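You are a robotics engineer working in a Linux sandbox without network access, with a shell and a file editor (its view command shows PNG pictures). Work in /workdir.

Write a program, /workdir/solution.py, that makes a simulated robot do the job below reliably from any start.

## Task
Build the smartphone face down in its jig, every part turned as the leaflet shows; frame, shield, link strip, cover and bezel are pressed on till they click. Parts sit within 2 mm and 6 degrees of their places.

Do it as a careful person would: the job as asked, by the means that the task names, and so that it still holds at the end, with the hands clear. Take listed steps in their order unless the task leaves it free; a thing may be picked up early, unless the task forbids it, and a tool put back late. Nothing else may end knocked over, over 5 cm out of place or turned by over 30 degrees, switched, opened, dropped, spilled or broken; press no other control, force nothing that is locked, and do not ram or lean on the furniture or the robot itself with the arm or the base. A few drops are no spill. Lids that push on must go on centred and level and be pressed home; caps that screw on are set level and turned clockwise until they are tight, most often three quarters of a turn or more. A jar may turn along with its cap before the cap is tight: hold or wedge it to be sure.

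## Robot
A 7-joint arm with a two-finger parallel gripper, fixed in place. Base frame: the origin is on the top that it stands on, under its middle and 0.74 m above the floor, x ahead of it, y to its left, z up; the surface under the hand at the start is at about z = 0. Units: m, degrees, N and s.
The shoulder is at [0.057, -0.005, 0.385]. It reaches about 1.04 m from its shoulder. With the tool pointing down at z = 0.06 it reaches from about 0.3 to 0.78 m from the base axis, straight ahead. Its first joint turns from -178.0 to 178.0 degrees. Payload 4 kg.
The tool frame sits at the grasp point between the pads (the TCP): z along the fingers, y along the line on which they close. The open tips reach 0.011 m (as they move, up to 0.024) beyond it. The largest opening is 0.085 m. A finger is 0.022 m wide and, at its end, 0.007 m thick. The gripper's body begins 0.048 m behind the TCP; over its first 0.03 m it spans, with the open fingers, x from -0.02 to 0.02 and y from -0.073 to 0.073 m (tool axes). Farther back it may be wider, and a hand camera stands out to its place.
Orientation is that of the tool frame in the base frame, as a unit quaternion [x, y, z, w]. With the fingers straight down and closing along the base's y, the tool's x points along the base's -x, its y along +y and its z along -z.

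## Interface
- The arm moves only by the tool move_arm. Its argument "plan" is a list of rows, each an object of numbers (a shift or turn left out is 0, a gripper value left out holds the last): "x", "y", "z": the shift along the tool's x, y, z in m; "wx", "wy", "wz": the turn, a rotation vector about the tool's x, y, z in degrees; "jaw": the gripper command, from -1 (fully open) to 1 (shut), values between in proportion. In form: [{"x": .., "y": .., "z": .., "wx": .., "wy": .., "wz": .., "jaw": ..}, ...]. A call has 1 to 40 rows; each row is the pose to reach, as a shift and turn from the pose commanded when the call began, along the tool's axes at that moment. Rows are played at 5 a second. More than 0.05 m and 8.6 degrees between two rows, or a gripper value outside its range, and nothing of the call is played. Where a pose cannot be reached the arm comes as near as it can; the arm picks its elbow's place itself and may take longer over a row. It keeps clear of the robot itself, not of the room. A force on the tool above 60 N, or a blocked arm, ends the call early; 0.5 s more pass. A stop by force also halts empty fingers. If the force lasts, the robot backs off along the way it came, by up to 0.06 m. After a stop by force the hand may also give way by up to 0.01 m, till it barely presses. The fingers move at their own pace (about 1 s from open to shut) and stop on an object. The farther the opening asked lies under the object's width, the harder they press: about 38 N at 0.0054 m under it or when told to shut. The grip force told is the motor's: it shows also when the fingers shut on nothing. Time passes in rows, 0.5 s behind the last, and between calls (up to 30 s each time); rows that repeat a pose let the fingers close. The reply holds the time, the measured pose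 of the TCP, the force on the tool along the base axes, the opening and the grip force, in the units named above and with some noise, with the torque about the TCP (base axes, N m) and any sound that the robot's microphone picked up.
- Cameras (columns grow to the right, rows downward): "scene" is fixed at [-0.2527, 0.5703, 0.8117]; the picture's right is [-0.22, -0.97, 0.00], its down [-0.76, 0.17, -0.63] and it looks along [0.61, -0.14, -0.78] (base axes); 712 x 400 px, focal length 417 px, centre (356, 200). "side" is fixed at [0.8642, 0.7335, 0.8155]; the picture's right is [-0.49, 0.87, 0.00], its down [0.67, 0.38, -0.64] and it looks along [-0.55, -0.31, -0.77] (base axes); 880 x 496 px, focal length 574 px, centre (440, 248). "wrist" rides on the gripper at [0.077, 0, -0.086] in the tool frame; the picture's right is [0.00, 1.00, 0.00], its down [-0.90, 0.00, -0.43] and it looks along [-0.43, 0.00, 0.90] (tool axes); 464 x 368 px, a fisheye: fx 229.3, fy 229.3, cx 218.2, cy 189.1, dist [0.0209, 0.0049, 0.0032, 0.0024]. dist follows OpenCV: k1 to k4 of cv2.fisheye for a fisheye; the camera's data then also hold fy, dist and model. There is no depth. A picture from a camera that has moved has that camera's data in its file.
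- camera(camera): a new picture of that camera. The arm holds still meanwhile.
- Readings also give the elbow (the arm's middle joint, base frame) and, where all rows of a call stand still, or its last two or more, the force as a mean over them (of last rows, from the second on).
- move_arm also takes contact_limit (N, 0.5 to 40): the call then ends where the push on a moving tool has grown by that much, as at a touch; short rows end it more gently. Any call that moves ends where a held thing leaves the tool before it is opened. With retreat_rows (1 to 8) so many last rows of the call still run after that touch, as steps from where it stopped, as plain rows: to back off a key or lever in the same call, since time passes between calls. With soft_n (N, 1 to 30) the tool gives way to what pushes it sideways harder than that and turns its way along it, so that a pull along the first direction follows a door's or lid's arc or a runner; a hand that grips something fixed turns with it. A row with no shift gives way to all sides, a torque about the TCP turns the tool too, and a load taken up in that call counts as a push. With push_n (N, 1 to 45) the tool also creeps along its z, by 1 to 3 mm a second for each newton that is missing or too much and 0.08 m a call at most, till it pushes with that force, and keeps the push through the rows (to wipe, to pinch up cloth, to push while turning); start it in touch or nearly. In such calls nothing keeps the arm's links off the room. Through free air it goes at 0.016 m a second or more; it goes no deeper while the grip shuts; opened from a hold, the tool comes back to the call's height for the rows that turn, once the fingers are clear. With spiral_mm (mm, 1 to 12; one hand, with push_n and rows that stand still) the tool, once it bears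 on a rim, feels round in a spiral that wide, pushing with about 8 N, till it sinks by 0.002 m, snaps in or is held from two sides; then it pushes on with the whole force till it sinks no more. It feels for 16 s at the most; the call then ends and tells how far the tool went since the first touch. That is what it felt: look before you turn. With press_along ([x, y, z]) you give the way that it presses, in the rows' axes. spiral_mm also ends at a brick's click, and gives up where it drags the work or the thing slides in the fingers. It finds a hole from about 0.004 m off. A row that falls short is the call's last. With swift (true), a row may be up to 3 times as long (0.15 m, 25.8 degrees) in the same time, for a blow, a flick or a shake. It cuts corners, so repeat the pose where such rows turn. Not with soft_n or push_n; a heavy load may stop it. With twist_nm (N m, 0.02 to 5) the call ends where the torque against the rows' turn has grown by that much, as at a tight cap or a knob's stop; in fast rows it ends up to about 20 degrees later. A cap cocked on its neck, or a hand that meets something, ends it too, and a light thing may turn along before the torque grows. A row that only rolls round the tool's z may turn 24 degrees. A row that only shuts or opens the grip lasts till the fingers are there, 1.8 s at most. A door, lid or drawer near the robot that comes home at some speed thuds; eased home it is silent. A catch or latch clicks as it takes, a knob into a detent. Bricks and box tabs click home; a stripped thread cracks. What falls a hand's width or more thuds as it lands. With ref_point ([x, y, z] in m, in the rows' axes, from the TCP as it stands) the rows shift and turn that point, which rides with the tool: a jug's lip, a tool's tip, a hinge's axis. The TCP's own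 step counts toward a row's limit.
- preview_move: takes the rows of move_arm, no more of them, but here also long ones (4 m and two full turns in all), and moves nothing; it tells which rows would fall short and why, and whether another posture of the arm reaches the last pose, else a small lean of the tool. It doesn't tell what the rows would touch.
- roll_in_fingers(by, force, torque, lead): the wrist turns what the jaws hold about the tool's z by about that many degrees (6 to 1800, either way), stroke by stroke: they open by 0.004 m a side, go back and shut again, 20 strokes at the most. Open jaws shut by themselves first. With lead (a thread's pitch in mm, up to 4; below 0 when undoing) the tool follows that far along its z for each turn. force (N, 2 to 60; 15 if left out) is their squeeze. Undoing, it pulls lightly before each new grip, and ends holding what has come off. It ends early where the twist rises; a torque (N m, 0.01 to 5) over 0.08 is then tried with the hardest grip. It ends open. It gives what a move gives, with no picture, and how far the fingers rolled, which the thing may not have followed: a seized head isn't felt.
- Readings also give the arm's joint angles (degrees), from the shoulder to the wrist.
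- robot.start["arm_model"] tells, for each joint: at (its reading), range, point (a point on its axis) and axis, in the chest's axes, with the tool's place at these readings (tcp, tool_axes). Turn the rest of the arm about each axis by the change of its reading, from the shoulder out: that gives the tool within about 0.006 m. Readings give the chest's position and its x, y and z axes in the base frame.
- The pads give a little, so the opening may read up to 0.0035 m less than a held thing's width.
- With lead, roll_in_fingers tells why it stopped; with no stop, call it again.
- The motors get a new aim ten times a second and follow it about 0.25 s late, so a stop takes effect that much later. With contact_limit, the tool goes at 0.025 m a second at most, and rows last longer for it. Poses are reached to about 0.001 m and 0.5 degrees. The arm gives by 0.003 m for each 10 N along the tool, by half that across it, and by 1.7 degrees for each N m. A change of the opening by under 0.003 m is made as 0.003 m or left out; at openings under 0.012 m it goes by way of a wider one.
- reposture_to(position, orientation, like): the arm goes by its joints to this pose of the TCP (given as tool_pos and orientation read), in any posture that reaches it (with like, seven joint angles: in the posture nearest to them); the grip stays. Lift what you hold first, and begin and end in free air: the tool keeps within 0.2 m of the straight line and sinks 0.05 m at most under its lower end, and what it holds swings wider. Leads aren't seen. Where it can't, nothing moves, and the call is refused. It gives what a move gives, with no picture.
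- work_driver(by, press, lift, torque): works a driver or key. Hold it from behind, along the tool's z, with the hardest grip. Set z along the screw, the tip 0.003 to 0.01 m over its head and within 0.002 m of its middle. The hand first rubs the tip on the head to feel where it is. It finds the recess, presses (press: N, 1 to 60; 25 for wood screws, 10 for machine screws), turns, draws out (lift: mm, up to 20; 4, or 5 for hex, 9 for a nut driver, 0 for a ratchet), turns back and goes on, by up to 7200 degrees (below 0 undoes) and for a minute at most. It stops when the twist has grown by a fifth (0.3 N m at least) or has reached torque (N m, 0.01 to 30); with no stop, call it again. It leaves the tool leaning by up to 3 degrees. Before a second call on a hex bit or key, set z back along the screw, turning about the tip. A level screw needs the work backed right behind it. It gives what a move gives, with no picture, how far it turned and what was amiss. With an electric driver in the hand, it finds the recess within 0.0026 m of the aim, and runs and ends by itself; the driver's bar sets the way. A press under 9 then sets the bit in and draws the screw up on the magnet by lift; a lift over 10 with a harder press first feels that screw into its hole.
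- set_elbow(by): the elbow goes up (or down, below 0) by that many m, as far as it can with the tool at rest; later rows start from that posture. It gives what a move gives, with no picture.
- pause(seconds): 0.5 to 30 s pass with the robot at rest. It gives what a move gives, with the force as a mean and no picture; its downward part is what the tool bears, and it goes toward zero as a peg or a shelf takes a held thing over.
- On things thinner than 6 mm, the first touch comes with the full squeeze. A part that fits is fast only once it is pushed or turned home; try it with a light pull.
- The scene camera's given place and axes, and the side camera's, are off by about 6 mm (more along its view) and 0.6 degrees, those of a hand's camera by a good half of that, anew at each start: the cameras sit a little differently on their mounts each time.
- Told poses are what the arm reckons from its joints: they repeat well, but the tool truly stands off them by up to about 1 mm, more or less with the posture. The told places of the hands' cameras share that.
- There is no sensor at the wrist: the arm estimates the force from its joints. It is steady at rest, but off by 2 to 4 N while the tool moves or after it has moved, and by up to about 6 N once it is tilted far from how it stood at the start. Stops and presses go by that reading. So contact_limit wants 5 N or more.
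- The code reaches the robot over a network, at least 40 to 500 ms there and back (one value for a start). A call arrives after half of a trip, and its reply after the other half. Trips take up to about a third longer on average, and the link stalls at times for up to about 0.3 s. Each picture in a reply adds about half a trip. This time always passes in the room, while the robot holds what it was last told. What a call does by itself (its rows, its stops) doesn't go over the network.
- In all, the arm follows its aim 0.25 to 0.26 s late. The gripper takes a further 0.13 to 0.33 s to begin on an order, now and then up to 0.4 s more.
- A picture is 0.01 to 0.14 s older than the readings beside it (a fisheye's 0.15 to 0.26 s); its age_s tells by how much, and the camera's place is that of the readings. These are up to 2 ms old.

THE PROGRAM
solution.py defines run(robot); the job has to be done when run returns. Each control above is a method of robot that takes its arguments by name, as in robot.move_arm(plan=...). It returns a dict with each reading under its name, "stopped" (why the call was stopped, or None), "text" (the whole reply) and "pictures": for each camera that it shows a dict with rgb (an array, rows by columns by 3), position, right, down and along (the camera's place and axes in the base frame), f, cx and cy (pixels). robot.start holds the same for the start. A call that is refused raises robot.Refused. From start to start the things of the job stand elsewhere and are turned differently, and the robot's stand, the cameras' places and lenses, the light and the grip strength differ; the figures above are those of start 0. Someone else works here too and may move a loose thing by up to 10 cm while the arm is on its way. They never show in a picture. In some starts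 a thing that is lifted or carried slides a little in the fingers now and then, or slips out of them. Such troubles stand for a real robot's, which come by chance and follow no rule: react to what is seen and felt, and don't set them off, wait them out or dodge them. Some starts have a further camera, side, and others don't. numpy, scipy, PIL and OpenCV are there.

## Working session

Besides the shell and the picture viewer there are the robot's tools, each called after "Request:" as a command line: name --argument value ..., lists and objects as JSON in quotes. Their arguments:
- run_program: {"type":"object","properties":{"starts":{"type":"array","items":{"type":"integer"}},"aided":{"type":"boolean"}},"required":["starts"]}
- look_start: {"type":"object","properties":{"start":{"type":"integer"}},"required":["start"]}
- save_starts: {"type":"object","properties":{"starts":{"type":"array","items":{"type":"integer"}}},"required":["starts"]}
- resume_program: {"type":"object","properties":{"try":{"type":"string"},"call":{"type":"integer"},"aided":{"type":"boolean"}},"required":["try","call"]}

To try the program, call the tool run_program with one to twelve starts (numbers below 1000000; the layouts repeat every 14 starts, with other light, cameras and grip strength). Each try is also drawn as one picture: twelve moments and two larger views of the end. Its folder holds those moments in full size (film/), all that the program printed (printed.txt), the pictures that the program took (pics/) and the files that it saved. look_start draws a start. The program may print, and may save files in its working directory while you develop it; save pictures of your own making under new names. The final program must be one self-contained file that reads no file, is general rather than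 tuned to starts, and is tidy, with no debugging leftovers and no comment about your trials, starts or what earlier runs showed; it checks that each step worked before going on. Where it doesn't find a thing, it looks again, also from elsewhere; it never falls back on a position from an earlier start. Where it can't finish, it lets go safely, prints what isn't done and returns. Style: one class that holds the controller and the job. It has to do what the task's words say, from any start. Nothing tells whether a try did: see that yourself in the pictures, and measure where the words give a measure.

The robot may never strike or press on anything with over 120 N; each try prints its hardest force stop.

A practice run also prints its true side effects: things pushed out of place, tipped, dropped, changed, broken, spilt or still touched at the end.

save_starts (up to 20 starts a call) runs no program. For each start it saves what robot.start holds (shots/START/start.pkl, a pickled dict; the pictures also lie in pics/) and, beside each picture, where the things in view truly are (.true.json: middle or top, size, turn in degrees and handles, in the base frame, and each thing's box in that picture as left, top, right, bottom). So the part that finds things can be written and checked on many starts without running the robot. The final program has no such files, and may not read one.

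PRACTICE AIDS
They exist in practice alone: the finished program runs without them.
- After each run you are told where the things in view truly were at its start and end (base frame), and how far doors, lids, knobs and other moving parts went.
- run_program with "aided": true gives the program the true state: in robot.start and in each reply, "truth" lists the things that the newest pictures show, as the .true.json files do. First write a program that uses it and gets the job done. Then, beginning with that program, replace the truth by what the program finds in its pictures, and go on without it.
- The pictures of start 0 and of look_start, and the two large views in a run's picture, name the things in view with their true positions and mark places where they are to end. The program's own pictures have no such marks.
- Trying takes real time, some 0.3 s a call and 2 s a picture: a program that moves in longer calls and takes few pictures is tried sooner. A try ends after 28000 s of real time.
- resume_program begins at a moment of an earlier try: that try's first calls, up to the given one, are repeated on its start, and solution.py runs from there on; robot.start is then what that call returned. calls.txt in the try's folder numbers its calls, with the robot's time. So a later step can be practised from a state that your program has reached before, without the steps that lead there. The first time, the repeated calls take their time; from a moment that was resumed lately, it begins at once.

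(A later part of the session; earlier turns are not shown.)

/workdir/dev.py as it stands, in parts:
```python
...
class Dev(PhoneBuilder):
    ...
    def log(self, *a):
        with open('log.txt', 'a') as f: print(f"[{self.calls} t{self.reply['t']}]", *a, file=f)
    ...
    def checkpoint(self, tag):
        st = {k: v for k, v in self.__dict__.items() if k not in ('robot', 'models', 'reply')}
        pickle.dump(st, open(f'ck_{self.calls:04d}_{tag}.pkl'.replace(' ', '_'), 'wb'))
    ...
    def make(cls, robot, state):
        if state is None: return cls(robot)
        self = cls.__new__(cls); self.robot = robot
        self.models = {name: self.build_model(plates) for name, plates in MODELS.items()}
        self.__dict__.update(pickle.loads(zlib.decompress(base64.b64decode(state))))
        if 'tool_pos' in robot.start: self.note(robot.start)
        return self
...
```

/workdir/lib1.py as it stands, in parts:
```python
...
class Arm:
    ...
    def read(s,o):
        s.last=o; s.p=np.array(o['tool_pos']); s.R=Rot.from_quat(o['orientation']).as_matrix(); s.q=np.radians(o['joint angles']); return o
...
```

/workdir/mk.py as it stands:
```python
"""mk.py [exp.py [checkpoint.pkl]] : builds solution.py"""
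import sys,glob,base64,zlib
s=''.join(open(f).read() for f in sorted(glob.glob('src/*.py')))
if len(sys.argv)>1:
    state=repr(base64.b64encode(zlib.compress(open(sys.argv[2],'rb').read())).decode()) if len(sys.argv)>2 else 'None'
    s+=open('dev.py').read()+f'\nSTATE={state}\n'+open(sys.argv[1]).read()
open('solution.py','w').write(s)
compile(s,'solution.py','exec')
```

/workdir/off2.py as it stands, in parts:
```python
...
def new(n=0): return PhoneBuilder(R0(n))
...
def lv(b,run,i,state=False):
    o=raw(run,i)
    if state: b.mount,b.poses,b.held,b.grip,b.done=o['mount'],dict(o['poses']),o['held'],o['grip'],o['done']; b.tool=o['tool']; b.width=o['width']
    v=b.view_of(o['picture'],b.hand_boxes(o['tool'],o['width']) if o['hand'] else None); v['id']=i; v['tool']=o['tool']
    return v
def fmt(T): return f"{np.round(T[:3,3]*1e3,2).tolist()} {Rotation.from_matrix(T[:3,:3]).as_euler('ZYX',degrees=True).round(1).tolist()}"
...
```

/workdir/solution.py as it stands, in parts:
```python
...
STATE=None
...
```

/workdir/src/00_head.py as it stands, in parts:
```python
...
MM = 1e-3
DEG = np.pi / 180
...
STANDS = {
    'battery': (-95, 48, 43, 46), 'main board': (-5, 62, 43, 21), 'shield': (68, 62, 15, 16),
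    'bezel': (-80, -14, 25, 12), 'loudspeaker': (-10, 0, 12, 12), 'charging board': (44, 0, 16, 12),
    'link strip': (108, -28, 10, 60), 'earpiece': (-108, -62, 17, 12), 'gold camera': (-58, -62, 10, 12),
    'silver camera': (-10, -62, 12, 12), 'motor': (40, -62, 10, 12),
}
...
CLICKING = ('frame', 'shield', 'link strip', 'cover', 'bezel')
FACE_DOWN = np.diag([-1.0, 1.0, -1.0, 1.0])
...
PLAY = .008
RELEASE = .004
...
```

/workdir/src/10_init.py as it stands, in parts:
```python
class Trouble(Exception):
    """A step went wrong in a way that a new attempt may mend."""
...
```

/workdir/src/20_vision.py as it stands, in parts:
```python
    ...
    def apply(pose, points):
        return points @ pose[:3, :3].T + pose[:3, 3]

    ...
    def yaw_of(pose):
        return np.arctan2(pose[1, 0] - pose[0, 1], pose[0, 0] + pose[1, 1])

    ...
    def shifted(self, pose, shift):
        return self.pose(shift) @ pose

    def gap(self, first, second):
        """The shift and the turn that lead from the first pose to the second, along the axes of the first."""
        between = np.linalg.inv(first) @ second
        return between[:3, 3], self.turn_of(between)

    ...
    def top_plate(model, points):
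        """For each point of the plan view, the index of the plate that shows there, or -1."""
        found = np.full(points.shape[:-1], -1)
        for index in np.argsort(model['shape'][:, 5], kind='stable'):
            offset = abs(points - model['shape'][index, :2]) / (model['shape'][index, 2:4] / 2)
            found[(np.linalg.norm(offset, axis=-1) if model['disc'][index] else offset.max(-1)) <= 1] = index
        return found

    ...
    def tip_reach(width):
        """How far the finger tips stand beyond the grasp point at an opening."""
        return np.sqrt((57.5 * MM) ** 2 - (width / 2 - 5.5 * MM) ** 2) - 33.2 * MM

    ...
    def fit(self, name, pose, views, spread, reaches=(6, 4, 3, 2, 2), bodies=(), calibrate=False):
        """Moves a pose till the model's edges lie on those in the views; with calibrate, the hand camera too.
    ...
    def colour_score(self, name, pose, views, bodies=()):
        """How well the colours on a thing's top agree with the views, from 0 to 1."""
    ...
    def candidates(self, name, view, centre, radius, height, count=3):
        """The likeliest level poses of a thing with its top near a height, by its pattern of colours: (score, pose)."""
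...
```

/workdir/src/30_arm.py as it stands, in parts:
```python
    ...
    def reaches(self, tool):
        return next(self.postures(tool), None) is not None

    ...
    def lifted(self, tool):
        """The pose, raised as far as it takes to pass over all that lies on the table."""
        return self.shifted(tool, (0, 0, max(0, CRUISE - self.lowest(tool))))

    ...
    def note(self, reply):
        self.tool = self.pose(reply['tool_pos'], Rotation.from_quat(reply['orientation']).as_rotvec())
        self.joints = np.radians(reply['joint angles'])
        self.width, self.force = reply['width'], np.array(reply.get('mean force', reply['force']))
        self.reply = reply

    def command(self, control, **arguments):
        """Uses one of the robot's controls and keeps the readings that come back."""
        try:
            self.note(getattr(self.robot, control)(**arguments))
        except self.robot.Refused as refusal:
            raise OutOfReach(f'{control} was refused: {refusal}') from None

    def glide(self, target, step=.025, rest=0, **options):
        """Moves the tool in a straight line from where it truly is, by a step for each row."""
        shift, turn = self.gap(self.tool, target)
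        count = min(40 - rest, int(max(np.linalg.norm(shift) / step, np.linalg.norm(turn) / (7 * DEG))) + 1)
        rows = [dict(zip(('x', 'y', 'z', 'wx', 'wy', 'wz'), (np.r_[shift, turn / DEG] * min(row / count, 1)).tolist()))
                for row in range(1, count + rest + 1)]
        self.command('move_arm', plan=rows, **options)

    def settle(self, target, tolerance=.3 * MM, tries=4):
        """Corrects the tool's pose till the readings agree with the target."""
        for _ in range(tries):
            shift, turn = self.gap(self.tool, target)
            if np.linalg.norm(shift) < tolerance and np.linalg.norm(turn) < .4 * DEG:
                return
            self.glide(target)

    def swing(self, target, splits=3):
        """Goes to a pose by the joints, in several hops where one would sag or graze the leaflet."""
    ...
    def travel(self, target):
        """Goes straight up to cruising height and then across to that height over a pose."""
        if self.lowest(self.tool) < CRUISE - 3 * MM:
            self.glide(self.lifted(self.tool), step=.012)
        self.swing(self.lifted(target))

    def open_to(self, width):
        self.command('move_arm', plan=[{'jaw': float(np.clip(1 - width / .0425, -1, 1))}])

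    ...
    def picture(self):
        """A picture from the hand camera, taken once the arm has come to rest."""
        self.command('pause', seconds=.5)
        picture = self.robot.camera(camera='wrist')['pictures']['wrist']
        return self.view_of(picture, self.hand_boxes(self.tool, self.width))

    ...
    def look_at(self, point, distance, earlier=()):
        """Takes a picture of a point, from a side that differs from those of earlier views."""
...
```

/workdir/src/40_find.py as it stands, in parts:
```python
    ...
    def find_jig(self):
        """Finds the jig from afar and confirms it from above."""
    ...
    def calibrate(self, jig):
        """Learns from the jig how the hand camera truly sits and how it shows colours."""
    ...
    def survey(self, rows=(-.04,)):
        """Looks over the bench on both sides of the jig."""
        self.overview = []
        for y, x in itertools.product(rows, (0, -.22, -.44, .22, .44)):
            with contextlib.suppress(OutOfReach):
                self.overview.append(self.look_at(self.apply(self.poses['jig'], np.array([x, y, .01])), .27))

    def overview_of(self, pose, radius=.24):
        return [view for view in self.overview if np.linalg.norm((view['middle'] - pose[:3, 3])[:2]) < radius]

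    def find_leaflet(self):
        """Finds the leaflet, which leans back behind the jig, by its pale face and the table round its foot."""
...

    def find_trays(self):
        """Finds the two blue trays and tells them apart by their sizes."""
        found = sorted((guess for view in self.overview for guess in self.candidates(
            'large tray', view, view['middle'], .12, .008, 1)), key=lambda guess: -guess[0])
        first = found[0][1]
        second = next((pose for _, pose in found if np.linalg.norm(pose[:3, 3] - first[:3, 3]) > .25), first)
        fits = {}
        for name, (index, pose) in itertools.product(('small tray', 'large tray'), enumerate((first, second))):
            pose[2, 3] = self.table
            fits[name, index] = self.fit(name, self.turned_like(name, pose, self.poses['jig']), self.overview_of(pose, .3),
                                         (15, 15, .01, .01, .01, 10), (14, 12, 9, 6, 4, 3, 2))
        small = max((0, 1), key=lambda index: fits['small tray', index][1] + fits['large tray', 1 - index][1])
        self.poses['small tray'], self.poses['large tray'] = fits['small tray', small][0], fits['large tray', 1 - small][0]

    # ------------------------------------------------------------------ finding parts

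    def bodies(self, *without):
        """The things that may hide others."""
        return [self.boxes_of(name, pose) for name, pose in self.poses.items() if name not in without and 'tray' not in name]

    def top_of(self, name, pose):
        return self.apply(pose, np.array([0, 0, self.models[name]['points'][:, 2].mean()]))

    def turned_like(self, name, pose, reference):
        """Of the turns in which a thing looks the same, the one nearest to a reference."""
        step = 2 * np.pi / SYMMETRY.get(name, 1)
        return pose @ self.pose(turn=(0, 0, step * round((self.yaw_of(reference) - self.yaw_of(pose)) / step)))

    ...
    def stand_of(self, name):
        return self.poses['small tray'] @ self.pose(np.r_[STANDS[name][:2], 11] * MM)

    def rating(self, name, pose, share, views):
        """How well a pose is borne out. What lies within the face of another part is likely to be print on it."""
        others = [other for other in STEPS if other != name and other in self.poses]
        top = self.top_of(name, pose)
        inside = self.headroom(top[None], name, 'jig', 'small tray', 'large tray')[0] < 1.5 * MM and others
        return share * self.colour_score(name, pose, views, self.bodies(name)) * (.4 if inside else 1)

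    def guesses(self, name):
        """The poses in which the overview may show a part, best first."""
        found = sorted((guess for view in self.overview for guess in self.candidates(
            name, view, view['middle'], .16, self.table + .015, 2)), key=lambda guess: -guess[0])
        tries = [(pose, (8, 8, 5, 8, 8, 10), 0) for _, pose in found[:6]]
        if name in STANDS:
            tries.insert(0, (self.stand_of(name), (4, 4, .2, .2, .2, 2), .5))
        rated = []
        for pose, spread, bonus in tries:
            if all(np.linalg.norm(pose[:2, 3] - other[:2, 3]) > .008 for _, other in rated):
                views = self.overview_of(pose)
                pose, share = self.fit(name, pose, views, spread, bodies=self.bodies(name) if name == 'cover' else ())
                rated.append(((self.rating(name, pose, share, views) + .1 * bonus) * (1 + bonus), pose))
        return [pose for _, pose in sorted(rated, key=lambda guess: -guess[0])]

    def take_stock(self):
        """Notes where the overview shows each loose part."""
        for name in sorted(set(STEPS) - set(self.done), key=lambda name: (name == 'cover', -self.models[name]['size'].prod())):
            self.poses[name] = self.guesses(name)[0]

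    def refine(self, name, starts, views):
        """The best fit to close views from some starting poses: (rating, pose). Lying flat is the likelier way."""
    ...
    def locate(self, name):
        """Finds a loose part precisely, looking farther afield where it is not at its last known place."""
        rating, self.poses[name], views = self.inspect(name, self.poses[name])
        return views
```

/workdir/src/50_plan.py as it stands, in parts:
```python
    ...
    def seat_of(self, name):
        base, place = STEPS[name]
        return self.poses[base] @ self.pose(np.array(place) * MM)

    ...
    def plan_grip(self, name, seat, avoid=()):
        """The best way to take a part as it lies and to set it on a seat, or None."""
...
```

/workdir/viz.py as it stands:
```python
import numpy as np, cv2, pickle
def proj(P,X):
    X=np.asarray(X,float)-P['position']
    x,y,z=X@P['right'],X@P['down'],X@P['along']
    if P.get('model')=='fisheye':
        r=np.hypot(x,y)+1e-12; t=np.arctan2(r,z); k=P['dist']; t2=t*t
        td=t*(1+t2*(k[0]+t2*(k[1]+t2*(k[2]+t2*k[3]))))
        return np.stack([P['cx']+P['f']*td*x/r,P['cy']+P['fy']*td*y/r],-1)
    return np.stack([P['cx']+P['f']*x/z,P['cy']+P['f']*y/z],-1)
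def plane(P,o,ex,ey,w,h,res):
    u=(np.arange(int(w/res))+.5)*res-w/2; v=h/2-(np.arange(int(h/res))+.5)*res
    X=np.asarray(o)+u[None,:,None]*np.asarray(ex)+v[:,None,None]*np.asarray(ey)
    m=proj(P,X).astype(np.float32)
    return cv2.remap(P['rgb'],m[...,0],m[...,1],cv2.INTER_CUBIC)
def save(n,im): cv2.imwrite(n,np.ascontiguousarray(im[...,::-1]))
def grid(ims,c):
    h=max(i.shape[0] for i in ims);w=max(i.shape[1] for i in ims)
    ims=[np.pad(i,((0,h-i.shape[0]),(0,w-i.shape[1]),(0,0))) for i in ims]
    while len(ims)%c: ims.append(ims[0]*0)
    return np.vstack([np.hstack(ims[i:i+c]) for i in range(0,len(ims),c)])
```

```bash
cd /workdir; python3 - <<'E'
s=open('src/40_find.py').read()
i=s.index("    def find_trays"); j=s.index("    # ------------------------------------------------------------------ finding parts")
s=s[:i]+'''    def find_trays(self):
        """Finds the two blue trays. The small one is known by the parts on its stands."""
        found = sorted((guess for view in self.overview for guess in self.candidates(
            'large tray', view, view['middle'], .12, .008, 1)), key=lambda guess: -guess[0])
        first = found[0][1]
        second = next((pose for _, pose in found if np.linalg.norm(pose[:3, 3] - first[:3, 3]) > .25), first)
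        options = []
        for places in ((first, second), (second, first)):
            for name, pose in zip(('small tray', 'large tray'), places):
                pose[2, 3] = self.table
                self.poses[name], _ = self.fit(name, self.turned_like(name, pose, self.poses['jig']), self.overview_of(pose, .3),
                                               (15, 15, .01, .01, .01, 10), (14, 12, 9, 6, 4, 3, 2))
            stocked = sum(self.colour_score(name, self.stand_of(name), self.overview_of(self.stand_of(name))) for name in STANDS)
            options.append((stocked, dict(self.poses)))
        self.poses = max(options, key=lambda option: option[0])[1]

'''+s[j:]
i=s.index("    def rating"); j=s.index("    def guesses")
s=s[:i]+'''    def rating(self, name, pose, share, views):
        """How well a pose is borne out. What shows within the outline of a larger part may be print on it."""
        inside = any((abs(self.gap(self.poses[other], pose)[0][:2]) < self.models[other]['size'][:2] / 2).all()
                     for other in STEPS if other in self.poses and other != name)
        small = self.models[name]['size'][:2].max() < .1
        return share * self.colour_score(name, pose, views, self.bodies(name)) * (.4 if inside and small else 1)

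'''+s[j:]
s=s.replace("            self.poses[name] = self.guesses(name)[0]","            self.poses[name] = self.turned_like(name, self.guesses(name)[0], self.poses['jig'])")
open('src/40_find.py','w').write(s)
s=open('src/30_arm.py').read()
s=s.replace("        self.reply = reply\n","        self.reply = reply\n        if self.held:\n            self.poses[self.held] = self.tool @ self.grip\n")
open('src/30_arm.py','w').write(s)
E
cat > src/60_job.py <<'E'

    # ------------------------------------------------------------------ handling parts

    def take(self, name, plan, views):
        """Grips a part as planned and lifts it."""
        width = plan['width']
        self.open_to(width + PLAY)
        self.travel(self.poses[name] @ plan['hold'])
        view = self.picture()
        rating, pose = self.refine(name, [self.poses[name]], views + [view])
        self.poses[name] = pose
        tool = pose @ plan['hold']
        up = pose[:3, 2]
        self.glide(self.shifted(tool, .009 * up), step=.012)
        self.settle(self.shifted(tool, .008 * up), .5 * MM, 2)
        self.glide(tool, step=1.2 * MM, contact_limit=8)
        self.log('at grip', fmt(np.linalg.inv(tool) @ self.tool))
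        self.command('move_arm', plan=[{'jaw': 1}])
        self.log('closed', fmt(np.linalg.inv(tool) @ self.tool), self.width, self.reply['gripper_force'], self.force)
        if abs(self.width - width + 1.5 * MM) > 3.5 * MM:
            raise Trouble(f'the fingers missed the {name}')
        self.held, self.grip = name, self.squared(np.linalg.inv(self.tool) @ pose)
        self.glide(self.shifted(self.tool, (0, 0, .008)), step=.002)
        self.glide(self.lifted(self.tool), step=.008)

    def squared(self, grip):
        """A part's pose in the hand once the pads have centred it and laid its sides flat against them."""
        middle = self.pose((0, 0, self.models[self.held]['shape'][0, 5] / 2))
        grip = grip @ middle
        axis = grip[:3, np.argmax(abs(grip[1, :2]))]
        grip[:3, :3] = self.pose(turn=np.cross(axis * np.sign(axis[1]), (0, 1, 0)))[:3, :3] @ grip[:3, :3]
        grip[1, 3] = 0
        return grip @ np.linalg.inv(middle)

    def track_held(self, view):
        """Corrects the held part's pose in the hand from a picture."""
        name = self.held
        crosswise = abs(self.grip[1, 0]) > .7
        spread = (.4, 3, .3, 3, .5, 1) if crosswise else (3, .4, .3, .5, 3, 1)
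        pose, share = self.fit(name, self.poses[name], [view], spread, (5, 4, 3, 2, 2))
        self.grip = np.linalg.inv(self.tool) @ pose
        self.poses[name] = pose
        self.log('   grip', fmt(self.grip), 'colour', self.colour_score(name, pose, [view]))
        return share

    def track_phone(self, views):
        """Corrects the poses of the jig and of what sits in it from new pictures."""
        stack = ['jig'] + self.done
        for name in stack:
            if name in ('jig', 'cover') or name in ('frame', 'main board') and 'cover' not in stack:
                spread = (3, 3, .4, .1, .1, 1) if name == 'jig' else (.5, .5, .2, .1, .1, .5)
                pose, share = self.fit(name, self.poses[name], views, spread, (4, 3, 2, 2) if name == 'jig' else (2, 2, 2), self.bodies(name))
                if share > .4:
                    moved = pose @ np.linalg.inv(self.poses[name])
                    for other in stack:
                        if self.rests_on(other, name):
                            self.poses[other] = moved @ self.poses[other]

    def rests_on(self, name, base):
        return name == base or name in STEPS and self.rests_on(STEPS[name][0], base)

    def set_in(self, name, plan):
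        """Carries the held part to its seat, lowers it and lets go."""
        for height in (None, .005):
            tool = self.seat_of(name) @ np.linalg.inv(self.grip)
            if height is None:
                self.travel(tool)
            else:
                self.glide(self.shifted(tool, (0, 0, height + .002)), step=.008)
                self.settle(self.shifted(tool, (0, 0, height)), .5 * MM, 2)
            view = self.picture()
            self.track_held(view)
            self.track_phone([view])
        tool = self.seat_of(name) @ np.linalg.inv(self.grip)
        self.settle(self.shifted(tool, (0, 0, .0035)), .25 * MM)
        self.log('above', fmt(np.linalg.inv(self.seat_of(name)) @ self.poses[name]))
        self.glide(self.shifted(tool, (0, 0, -.002)), step=.7 * MM, contact_limit=8)
        self.log('down', fmt(np.linalg.inv(self.seat_of(name)) @ self.poses[name]), self.force)
        self.picture()
        self.held = None
        self.open_to(plan['width'] + RELEASE)
        self.glide(self.shifted(self.tool, (0, 0, .008)), step=.003)
        self.glide(self.lifted(self.tool), step=.012)

    def check(self, name):
        self.open_to(.085)
        seat = self.seat_of(name)
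        views = [self.look_at(self.top_of(name, seat), .135)]
        views.append(self.look_at(self.top_of(name, seat), .135, views))
        self.track_phone(views)
        seat = self.seat_of(name)
        self.poses[name], share = self.fit(name, seat, views, (2, 2, 2, 5, 5, 5), (4, 3, 2, 2))
        self.log('CHECK', name, fmt(np.linalg.inv(seat) @ self.poses[name]), share, self.colour_score(name, self.poses[name], views))

    def press(self, name, place=(0, 0), force=30):
        self.open_to(0)
        pose = self.poses[name]
        top = self.models[name]['shape'][self.top_plate(self.models[name], np.array([place]))[0], 5]
        point = self.apply(pose, np.r_[place, top]) + (0, 0, self.tip_reach(0))
        tools = [self.pose(point, (0, 0, self.yaw_of(pose) + turn)) @ FACE_DOWN for turn in np.arange(4) * np.pi / 2]
        tool = min((tool for tool in tools if self.reaches(tool)), key=lambda tool: np.linalg.norm(self.gap(self.tool, tool)[1]))
        self.travel(tool)
        self.glide(self.shifted(tool, (0, 0, .004)), step=.008)
        self.glide(self.shifted(tool, (0, 0, -.016)), step=.6 * MM, contact_limit=force)
        self.log('pressed', name, fmt(np.linalg.inv(tool) @ self.tool), self.force)
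        self.glide(self.lifted(self.tool), step=.008)

    def install(self, name):
        views = self.locate(name)
        plan = self.plan_grip(name, self.seat_of(name))
        self.log('PLAN', name, fmt(self.poses[name]), plan and {k: np.round(v, 4) for k, v in plan.items() if k != 'hold'})
        self.take(name, plan, views)
        self.set_in(name, plan)
        self.check(name)
        if name in CLICKING:
            self.press(name)
            self.check(name)
        self.done.append(name)

    def prepare(self):
        self.calibrate(self.find_jig())
        self.survey()
        self.find_leaflet()
        self.find_trays()
        self.take_stock()
E
cat > e_job.py <<'E'
UPTO='charging board'
def run(robot):
    b=Dev.make(robot,STATE)
    try:
        if STATE is None:
            b.quiet=1; b.prepare(); b.quiet=0
            b.command('pause',seconds=.5); b.checkpoint('survey')
        for n in STEPS:
            if n not in b.done:
                b.log('=====',n); b.install(n); b.command('pause',seconds=.5); b.checkpoint(n)
            if n==UPTO: break
    except Exception: traceback.print_exc()
E
python3 mk.py e_job.py; python3 - <<'E'
from off2 import *
for s in (0,2,7,9,11,13):
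    b=new(); b.poses,b.leaflet,b.table=pickle.load(open(f'tmp/stock{s}.pkl','rb')); print('--',s)
    for n in STEPS:
        t=time.time(); p=b.plan_grip(n,b.seat_of(n))
        if s==0 or not p or p['cost']>3: print(n,p and (round(p['cost'],1),round(p['depth']*1e3,1),round(p['drop']*1e3,1),np.round(p['way'],1)),round(time.time()-t,1))
        b.poses[n]=b.seat_of(n)
E
```

```text
-- 0
display (np.float64(2.4), np.float64(1.8), 0.0, array([90. ,  0. ,  0. ,  0. ,  1.2])) 0.5
frame (np.float64(0.5), np.float64(2.7), 0.0, array([270. ,  22.7,   0. ,   0. ,   0.3])) 0.0
motor (np.float64(0.7), np.float64(3.5), 0.0, array([0. , 0. , 0. , 0. , 2.3])) 0.1
charging board None 8.8
loudspeaker (np.float64(1.0), np.float64(3.4), 0.0, array([ 0. , -3. ,  0. ,  0. ,  2.3])) 0.3
silver camera (np.float64(0.7), np.float64(3.1), 0.0, array([0. , 0. , 0. , 0. , 2.3])) 0.2
gold camera (np.float64(1.0), np.float64(2.9), 0.0, array([ 0. , -3. ,  0. ,  0. ,  2.3])) 0.3
earpiece (np.float64(0.7), np.float64(3.7), 0.0, array([0. , 0. , 0. , 0. , 2.3])) 0.1
main board (np.float64(1.6), np.float64(2.5), np.float64(1.3), array([90.,  0.,  0.,  0.,  1.])) 0.5
battery (np.float64(0.7), np.float64(2.7), 0.0, array([90. ,  0. ,  0. ,  0. ,  2.3])) 0.1
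shield (np.float64(1.4), np.float64(2.4), np.float64(0.9), array([90. ,  0. ,  0. ,  0. ,  0.4])) 0.6
link strip None 4.5
cover (np.float64(1.1), np.float64(7.2), 0.0, array([90. , 22.7,  0. ,  0. ,  1.8])) 0.1
bezel (np.float64(0.1), np.float64(3.9), 0.0, array([0. , 0. , 0. , 0. , 0.3])) 0.1
-- 2
frame None 0.4
charging board None 7.7
link strip (np.float64(7.1), np.float64(1.3), np.float64(1.4), array([ 90. , -22.5, -10. ,   0. ,   0.2])) 3.2
cover None 0.2
-- 7
charging board None 8.4
link strip None 3.9
cover None 0.9
-- 9
frame (np.float64(4.6), np.float64(1.6), 0.0, array([270. ,  34. , -10. ,   0. ,   1.4])) 1.3
charging board None 5.9
main board None 3.6
shield None 6.0
link strip None 3.2
-- 11
frame None 2.6
charging board None 8.2
link strip None 3.6
cover (np.float64(3.5), np.float64(5.3), 0.0, array([90. , 11.3, 10. ,  0. ,  3.7])) 0.3
-- 13
charging board None 7.2
link strip None 3.7
cover None 0.6
```

```bash
cd /workdir; sed -i "s/^UPTO=.*/UPTO='motor'/" e_job.py; python3 mk.py e_job.py
```

```text
(no output)
```

Request:
run_program --starts '[0]'

```text
start 0: the program ran to its end; ended at 137 s after 66 calls; force stops 0; side effects: none; picture: runs/009_start0/film.png
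truly, at the start (base frame, m): display panel middle [0.196, 0.511, 0.007], turned -97.0 degrees; black loudspeaker middle [0.11, 0.375, 0.014], turned 180.0 degrees; blue charging board middle [0.056, 0.375, 0.013], turned 180.0 degrees; vibration motor middle [0.06, 0.437, 0.014], turned 180.0 degrees; green main board middle [0.105, 0.313, 0.014], turned 180.0 degrees; white earpiece middle [0.208, 0.437, 0.014], turned 180.0 degrees; gold camera middle [0.158, 0.437, 0.014], turned 180.0 degrees; silver camera middle [0.11, 0.437, 0.015], turned 180.0 degrees; flat phone battery middle [0.395, 0.505, 0.002], turned -87.0 degrees; phone frame middle [0.586, 0.417, 0.014], turned 108.0 degrees; copper shield middle [0.032, 0.313, 0.012], turned 180.0 degrees; orange link strip middle [-0.008, 0.403, 0.012], turned 180.0 degrees; teal phone cover middle [0.668, 0.354, 0.009], turned -176.0 degrees; camera bezel middle [0.18, 0.389, 0.013], turned 180.0 degrees; smartphone leaflet middle [0.384, 0.065, 0.133], turned -166.0 degrees; blue parts tray middle [0.576, 0.348, 0.006], turned -176.0 degrees
truly, at the end (base frame, m): display panel middle [0.196, 0.511, 0.002], turned -95.0 degrees; black loudspeaker middle [0.11, 0.373, 0.014], turned 179.0 degrees; blue charging board middle [0.056, 0.374, 0.013], turned 179.0 degrees; vibration motor middle [0.061, 0.436, 0.014], turned 179.0 degrees; green main board middle [0.105, 0.311, 0.014], turned 179.0 degrees; white earpiece middle [0.209, 0.434, 0.014], turned 179.0 degrees; gold camera middle [0.159, 0.435, 0.014], turned 179.0 degrees; silver camera middle [0.111, 0.435, 0.015], turned 179.0 degrees; flat phone battery middle [0.395, 0.505, 0.002], turned -87.0 degrees; phone frame middle [0.586, 0.417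, 0.014], turned 108.0 degrees; copper shield middle [0.032, 0.312, 0.012], turned 179.0 degrees; orange link strip middle [-0.008, 0.402, 0.012], turned 179.0 degrees; teal phone cover middle [0.668, 0.354, 0.009], turned -176.0 degrees; camera bezel middle [0.18, 0.386, 0.013], turned 179.0 degrees; blue parts tray middle [0.1, 0.373, 0.007], turned 179.0 degrees; phone jig middle [0.34, 0.355, 0.013], turned 180.0 degrees
Traceback (most recent call last):
  File "solution.py", line 1052, in run
    b.log('=====',n); b.install(n); b.command('pause',seconds=.5); b.checkpoint(n)
                      ~~~~~~~~~^^^
  File "solution.py", line 985, in install
    self.take(name, plan, views)
    ~~~~~~~~~^^^^^^^^^^^^^^^^^^^
  File "solution.py", line 894, in take
    raise Trouble(f'the fingers missed the {name}')
<run_path>.Trouble: the fingers missed the display
```

```bash
cd /workdir; cut -c1-230 $(ls -d runs/* | tail -1)/log.txt
```

```text
[30 t65.1]   ! move_arm stopped in row 20: the force on the tool changed by as much as was asked; the commanded pose now lies on the row's line, as far along as the tool got ["stopped in row 20: the force on the tool changed by as
[44 t85.4]   refused reposture_to was refused: it found no way there; nothing moved [-0.09825857341694842, 0.39623230174028873, 0.18226604954849226] [ 112.   33.    0.  108.    0.   39. -142.]
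[50 t108.5] ===== display
[56 t122.9]   fit display [53, 56] (8, 8, 8, 20, 20, 12) [195.95, 511.37, 5.94] [-97.4, -9.2, 1.0] 0.87 
[56 t122.9]   fit display [53, 56] (8, 8, 8, 20, 20, 12) [195.95, 511.37, 5.94] [-97.5, -9.2, 1.0] 0.87 
[56 t122.9] PLAN display [195.95, 511.37, 5.94] [-97.4, -9.2, 1.0] {'cost': np.float64(0.3873), 'width': np.float64(0.06), 'depth': np.float64(0.0024), 'drop': np.int64(0), 'way': array([90.    ,  0.    ,  0.    ,  0.    ,  0.5719
[60 t129.3]   fit display [53, 56, 60] (8, 8, 8, 20, 20, 12) [195.96, 511.21, 5.88] [-97.5, -8.7, 0.9] 0.86 
[60 t129.3]   fit display [53, 56, 60] (2, 2, 2, 0.05, 0.05, 3) [195.91, 510.71, 6.27] [-97.6, -0.0, 0.0] 0.53 
[64 t134.8] at grip [-0.45, 0.21, 0.83] [-0.0, -0.3, 0.0]
[65 t136.6]   ! move_arm stopped in row 1: the held thing left the tool; the commanded pose is now the measured one ['stopped in row 1: the held thing left the tool; the commanded pose is now the measured one']
[65 t136.6] closed [-0.57, 2.26, -3.84] [-0.1, -0.1, -0.3] 0.0 14.6 [-0.43 -0.87  1.78]
```

```bash
cd /workdir; tail -8 runs/009_start0/trace.txt | cut -c1-200; python3 - <<'E'
from off2 import *
b=new(); V=[lv(b,9,i,True) for i in (53,56,60)]
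im=cv2.imread('runs/009_start0/film.png')[...,::-1]
save('tmp/a.png',np.vstack([np.hstack([v['rgb'] for v in V])[:,:1280],im[610:]]))
E
```

```text
57 125.1 move_arm 1 {} [212.2, 485.2, 70.1] [-60.1, -0.0, 0.2] w 0.0684 0.0 F [-0.46, -1.03, -1.01] q [72.1, 52.5, -0.6, 93.8, 1.2, 33.6, 46.4] None []
58 128.2 reposture_to 0 {} [195.4, 514.2, 70.6] [-7.3, -1.2, -9.5] w 0.0684 0.0 F [0.2, -0.1, -1.6] q [75.1, 59.3, -2.5, 76.3, 5.4, 53.9, 92.6] None []
59 129.3 pause 0 {'seconds': 0.5} [195.7, 514.3, 71.0] [-7.3, -1.2, -9.3] w 0.0684 0.0 F [0.23, -0.1, -1.7] q [75.1, 59.2, -2.5, 76.3, 5.4, 53.9, 92.5] None []
61 131.1 move_arm 4 {} [196.4, 516.7, 34.0] [-7.3, -0.8, -8.8] w 0.0684 0.1 F [-0.3, -0.9, -1.3] q [74.6, 63.0, -3.0, 76.0, 5.8, 49.9, 92.5] None []
62 131.8 move_arm 1 {} [195.7, 514.0, 32.9] [-7.3, -0.8, -8.9] w 0.0684 0.2 F [-0.2, -0.6, -1.3] q [74.6, 62.8, -3.0, 76.6, 5.8, 49.5, 92.4] None []
63 132.7 move_arm 1 {} [196.1, 516.1, 33.5] [-7.3, -0.8, -8.3] w 0.0684 0.1 F [0.3, 0.2, -1.7] q [74.5, 62.7, -3.0, 76.8, 5.9, 48.9, 92.4] None []
64 134.8 move_arm 8 {'contact_limit': 8} [196.5, 514.2, 24.2] [-7.3, -1.2, -8.8] w 0.0684 0.0 F [-0.5, -0.3, -2.4] q [74.7, 63.7, -2.8, 76.6, 6.2, 48.5, 92.0] None []
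65 136.6 move_arm 1 {} [196.9, 516.9, 28.5] [-7.2, -1.0, -8.4] w 0.0 14.6 F [-0.43, -0.87, 1.78] q [74.6, 63.4, -3.0, 76.4, 6.2, 48.7, 92.2] stopped in row 1: the held thing left the tool; the command
```

View /workdir/tmp/a.png

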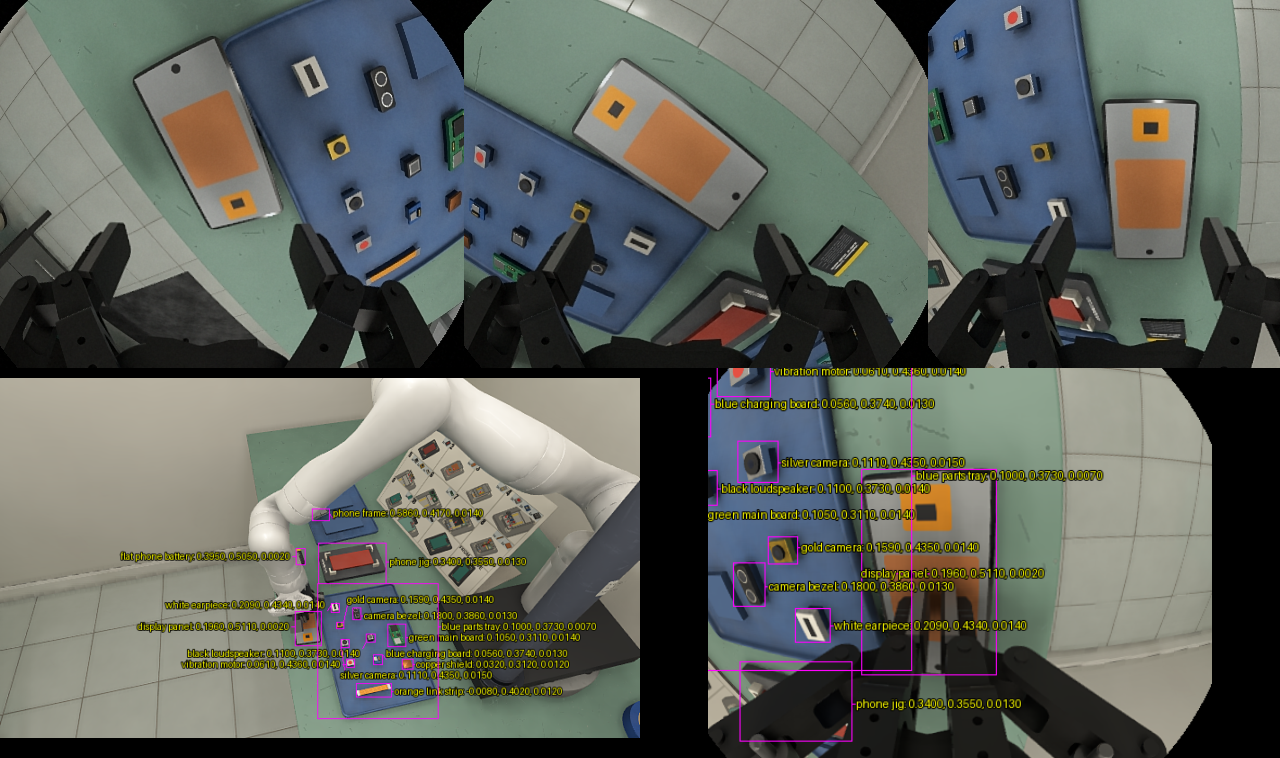

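```bash
cd /workdir; ls -l --time-style=full-iso runs/009_start0/v*.pkl runs/009_start0/ck* | awk '{print $7,$9}' | cut -c1-12,19-70 | head -30; cat > e_id.py <<'E'
def run(robot):
    b=Dev.make(robot,STATE)
    J=b.poses['jig']
    def rel(cmd): return np.round((b.tool[:3,3]-cmd[:3,3])*1e3,1).tolist(), np.round(b.gap(cmd,b.tool)[1]/DEG,1).tolist()
    def mv(cmd,d,n,rest=0,**k):
        s=cmd[:3,:3].T@np.array(d)*MM
        rows=[dict(zip('xyz',(s*min(1,(i+1)/n)).tolist())) for i in range(n+rest)]
        b.command('move_arm',plan=rows,**k); return b.shifted(cmd,np.array(d)*MM)
    cmd=b.pose(b.apply(J,np.array([0,0,.09])),(0,0,-np.pi/2))@FACE_DOWN
    b.swing(cmd); b.log('swing',rel(cmd))
    for d,n in (((0,0,-30),3),((0,0,-8),8),((1,0,0),1),((1,0,0),1),((-1,0,0),1),((0,1,0),1),((0,1,0),1),((0,-2,0),1),((.4,.4,-1),1),((.4,.4,-1),1),((-.4,-.4,-1),1),((-.4,-.4,-1),1),((0,0,5),5),((0,0,-5),10),((0,0,30),3)):
        cmd=mv(cmd,d,n); o=[rel(cmd)]
        for k in range(2): b.command('pause',seconds=.5 if k==0 else 2); o.append(rel(cmd)[0])
        b.log(d,n,o)
    P=b.pose(b.apply(J,np.array([0,-.13,.04]))+(.04,0,0),(0,0,-np.pi/2))@FACE_DOWN
    P=b.pose(b.apply(J,np.array([0,0,.06])),(0,0,-np.pi/2))@FACE_DOWN
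    b.open_to(.085)
    for w in (.085,.068,.06,.045,.03,.015,0):
        b.glide(P,step=.01); b.open_to(w)
        T=b.shifted(P,(0,0,-.04+b.tip_reach(w)))
        b.glide(b.shifted(T,(0,0,.004)),step=.01); b.glide(b.shifted(T,(0,0,-.006)),step=.6*MM,contact_limit=6)
        b.log('tip',b.width,round((b.tool[2,3]-J[2,3]-.02)*1e3,2),round(b.tip_reach(b.width)*1e3,2),b.force)
    b.glide(P,step=.01)
E
python3 mk.py e_id.py runs/009_start0/ck_0050_survey.pkl
```

```text
21:31:39.853 runs/009_start0/ck_0050_survey.pkl
21:29:21.948 runs/009_start0/v0002.pkl
21:29:23.211 runs/009_start0/v0003.pkl
21:29:25.738 runs/009_start0/v0005.pkl
21:29:35.426 runs/009_start0/v0008.pkl
21:29:39.948 runs/009_start0/v0011.pkl
21:29:49.973 runs/009_start0/v0014.pkl
21:29:54.336 runs/009_start0/v0017.pkl
21:30:03.329 runs/009_start0/v0020.pkl
21:30:18.180 runs/009_start0/v0023.pkl
21:30:23.317 runs/009_start0/v0026.pkl
21:30:42.323 runs/009_start0/v0035.pkl
21:30:46.998 runs/009_start0/v0038.pkl
21:30:52.239 runs/009_start0/v0041.pkl
21:31:00.771 runs/009_start0/v0044.pkl
21:31:06.981 runs/009_start0/v0047.pkl
21:31:08.228 runs/009_start0/v0048.pkl
21:31:09.622 runs/009_start0/v0049.pkl
21:31:45.795 runs/009_start0/v0053.pkl
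21:31:57.098 runs/009_start0/v0056.pkl
21:32:05.320 runs/009_start0/v0060.pkl
```

Request:
resume_program --try "runs/009_start0" --call 50

```text
start 0: the program ran to its end; ended at 241 s after 76 calls; force stops 0; side effects: none; picture: runs/010_start0/film.png
truly, at the start (base frame, m): display panel middle [0.196, 0.511, 0.007], turned -97.0 degrees; black loudspeaker middle [0.11, 0.375, 0.014], turned 180.0 degrees; blue charging board middle [0.056, 0.375, 0.013], turned 180.0 degrees; vibration motor middle [0.06, 0.437, 0.014], turned 180.0 degrees; green main board middle [0.105, 0.313, 0.014], turned 180.0 degrees; white earpiece middle [0.208, 0.437, 0.014], turned 180.0 degrees; gold camera middle [0.158, 0.437, 0.014], turned 180.0 degrees; silver camera middle [0.11, 0.437, 0.015], turned 180.0 degrees; flat phone battery middle [0.395, 0.505, 0.002], turned -87.0 degrees; phone frame middle [0.586, 0.417, 0.014], turned 108.0 degrees; copper shield middle [0.032, 0.313, 0.012], turned 180.0 degrees; orange link strip middle [-0.008, 0.403, 0.012], turned 180.0 degrees; teal phone cover middle [0.668, 0.354, 0.009], turned -176.0 degrees; camera bezel middle [0.18, 0.389, 0.013], turned 180.0 degrees; smartphone leaflet middle [0.384, 0.065, 0.133], turned -166.0 degrees; blue parts tray middle [0.576, 0.348, 0.006], turned -176.0 degrees
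truly, at the end (base frame, m): display panel middle [0.196, 0.511, 0.007], turned -97.0 degrees; black loudspeaker middle [0.11, 0.375, 0.014], turned 180.0 degrees; blue charging board middle [0.056, 0.375, 0.013], turned 180.0 degrees; vibration motor middle [0.06, 0.437, 0.014], turned 180.0 degrees; green main board middle [0.105, 0.313, 0.014], turned 180.0 degrees; white earpiece middle [0.208, 0.437, 0.014], turned 180.0 degrees; gold camera middle [0.158, 0.437, 0.014], turned 180.0 degrees; silver camera middle [0.11, 0.437, 0.015], turned 180.0 degrees; flat phone battery middle [0.395, 0.505, 0.002], turned -87.0 degrees; phone frame middle [0.586, 0.417, 0.014], turned 108.0 degrees; copper shield middle [0.032, 0.313, 0.012], turned 180.0 degrees; orange link strip middle [-0.008, 0.403, 0.012], turned 180.0 degrees; teal phone cover middle [0.668, 0.354, 0.009], turned -176.0 degrees; camera bezel middle [0.18, 0.389, 0.013], turned 180.0 degrees; phone jig middle [0.34, 0.355, 0.013], turned -180.0 degrees; blue parts tray middle [0.576, 0.348, 0.006], turned -176.0 degrees
```

```bash
cd /workdir; grep -v '  !' $(ls -d runs/* | tail -1)/log.txt | cut -c1-230
```

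```text
[51 t119.0] swing ([0.5, 0.1, -0.2], [-0.0, -0.0, 0.0])
[54 t123.9] (0, 0, -30) 3 [([-0.1, -0.1, -0.7], [-0.0, -0.2, 0.0]), [-0.0, 0.1, -0.1], [-0.0, 0.0, -0.2]]
[57 t129.8] (0, 0, -8) 8 [([-0.2, -0.2, -0.4], [-0.0, -0.2, 0.0]), [-0.2, -0.2, -0.1], [-0.2, -0.2, -0.1]]
[60 t134.3] (1, 0, 0) 1 [([-0.2, -0.2, 0.0], [-0.0, -0.0, 0.0]), [-0.3, -0.3, 0.0], [-0.3, -0.2, 0.0]]
[63 t138.8] (1, 0, 0) 1 [([-0.1, -0.5, -0.1], [-0.0, -0.0, 0.0]), [-0.3, -0.5, -0.2], [-0.3, -0.5, -0.1]]
[66 t143.3] (-1, 0, 0) 1 [([-0.5, -0.3, -0.2], [-0.0, -0.2, 0.0]), [-0.3, -0.2, -0.1], [-0.3, -0.3, -0.1]]
[69 t147.8] (0, 1, 0) 1 [([-0.0, 0.0, -0.3], [-0.0, -0.2, 0.0]), [-0.0, -0.2, -0.4], [-0.0, -0.2, -0.4]]
[72 t152.3] (0, 1, 0) 1 [([0.1, -0.1, -0.3], [-0.0, -0.0, 0.0]), [0.1, -0.2, -0.3], [0.1, -0.2, -0.3]]
[75 t156.8] (0, -2, 0) 1 [([-0.1, 0.7, -0.6], [-0.0, -0.2, 0.0]), [-0.1, -0.1, -0.4], [-0.2, -0.1, -0.5]]
[78 t161.3] (0.4, 0.4, -1) 1 [([0.7, 0.1, -0.5], [-0.0, -0.2, 0.0]), [0.6, 0.0, -0.3], [0.6, 0.0, -0.4]]
[81 t165.8] (0.4, 0.4, -1) 1 [([0.2, -0.6, -0.4], [-0.0, -0.2, 0.0]), [0.2, -0.6, -0.3], [0.2, -0.6, -0.3]]
[84 t170.3] (-0.4, -0.4, -1) 1 [([0.8, 0.0, 0.4], [-0.0, -0.0, 0.0]), [0.3, 0.0, -0.4], [0.3, 0.0, -0.4]]
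[87 t174.8] (-0.4, -0.4, -1) 1 [([-0.2, 0.5, 0.5], [0.0, -0.2, -0.1]), [-0.4, -0.4, -0.5], [-0.3, -0.4, -0.5]]
[90 t180.1] (0, 0, 5) 5 [([-0.4, 0.1, -0.3], [-0.0, -0.2, 0.0]), [-0.4, 0.1, -0.4], [-0.3, 0.2, -0.3]]
[93 t186.4] (0, 0, -5) 10 [([-0.2, 0.2, -0.3], [-0.0, -0.2, 0.0]), [-0.2, 0.2, -0.1], [-0.2, 0.2, -0.1]]
[96 t191.3] (0, 0, 30) 3 [([-0.1, -0.3, -0.5], [-0.0, -0.0, 0.0]), [-0.0, -0.2, -0.1], [-0.0, -0.2, -0.1]]
[101 t198.9] tip 0.0853 5.04 10.69 [-0.2  0.3  0. ]
[105 t207.1] tip 0.0684 11.04 16.63 [ 0.2  0.9 -1.2]
[109 t214.3] tip 0.0603 13.24 18.75 [-0.9  0.1 -1.4]
[113 t220.8] tip 0.0452 21.84 21.7 [ 0.5 -0.2  0.1]
[117 t227.1] tip 0.0304 23.64 23.48 [-0.6  0.4 -1.1]
[121 t233.6] tip 0.0151 24.44 24.26 [-2.5  0.  -0.7]
[125 t239.9] tip 0.0 24.04 24.04 [-0.8 -0.2 -1.6]
```

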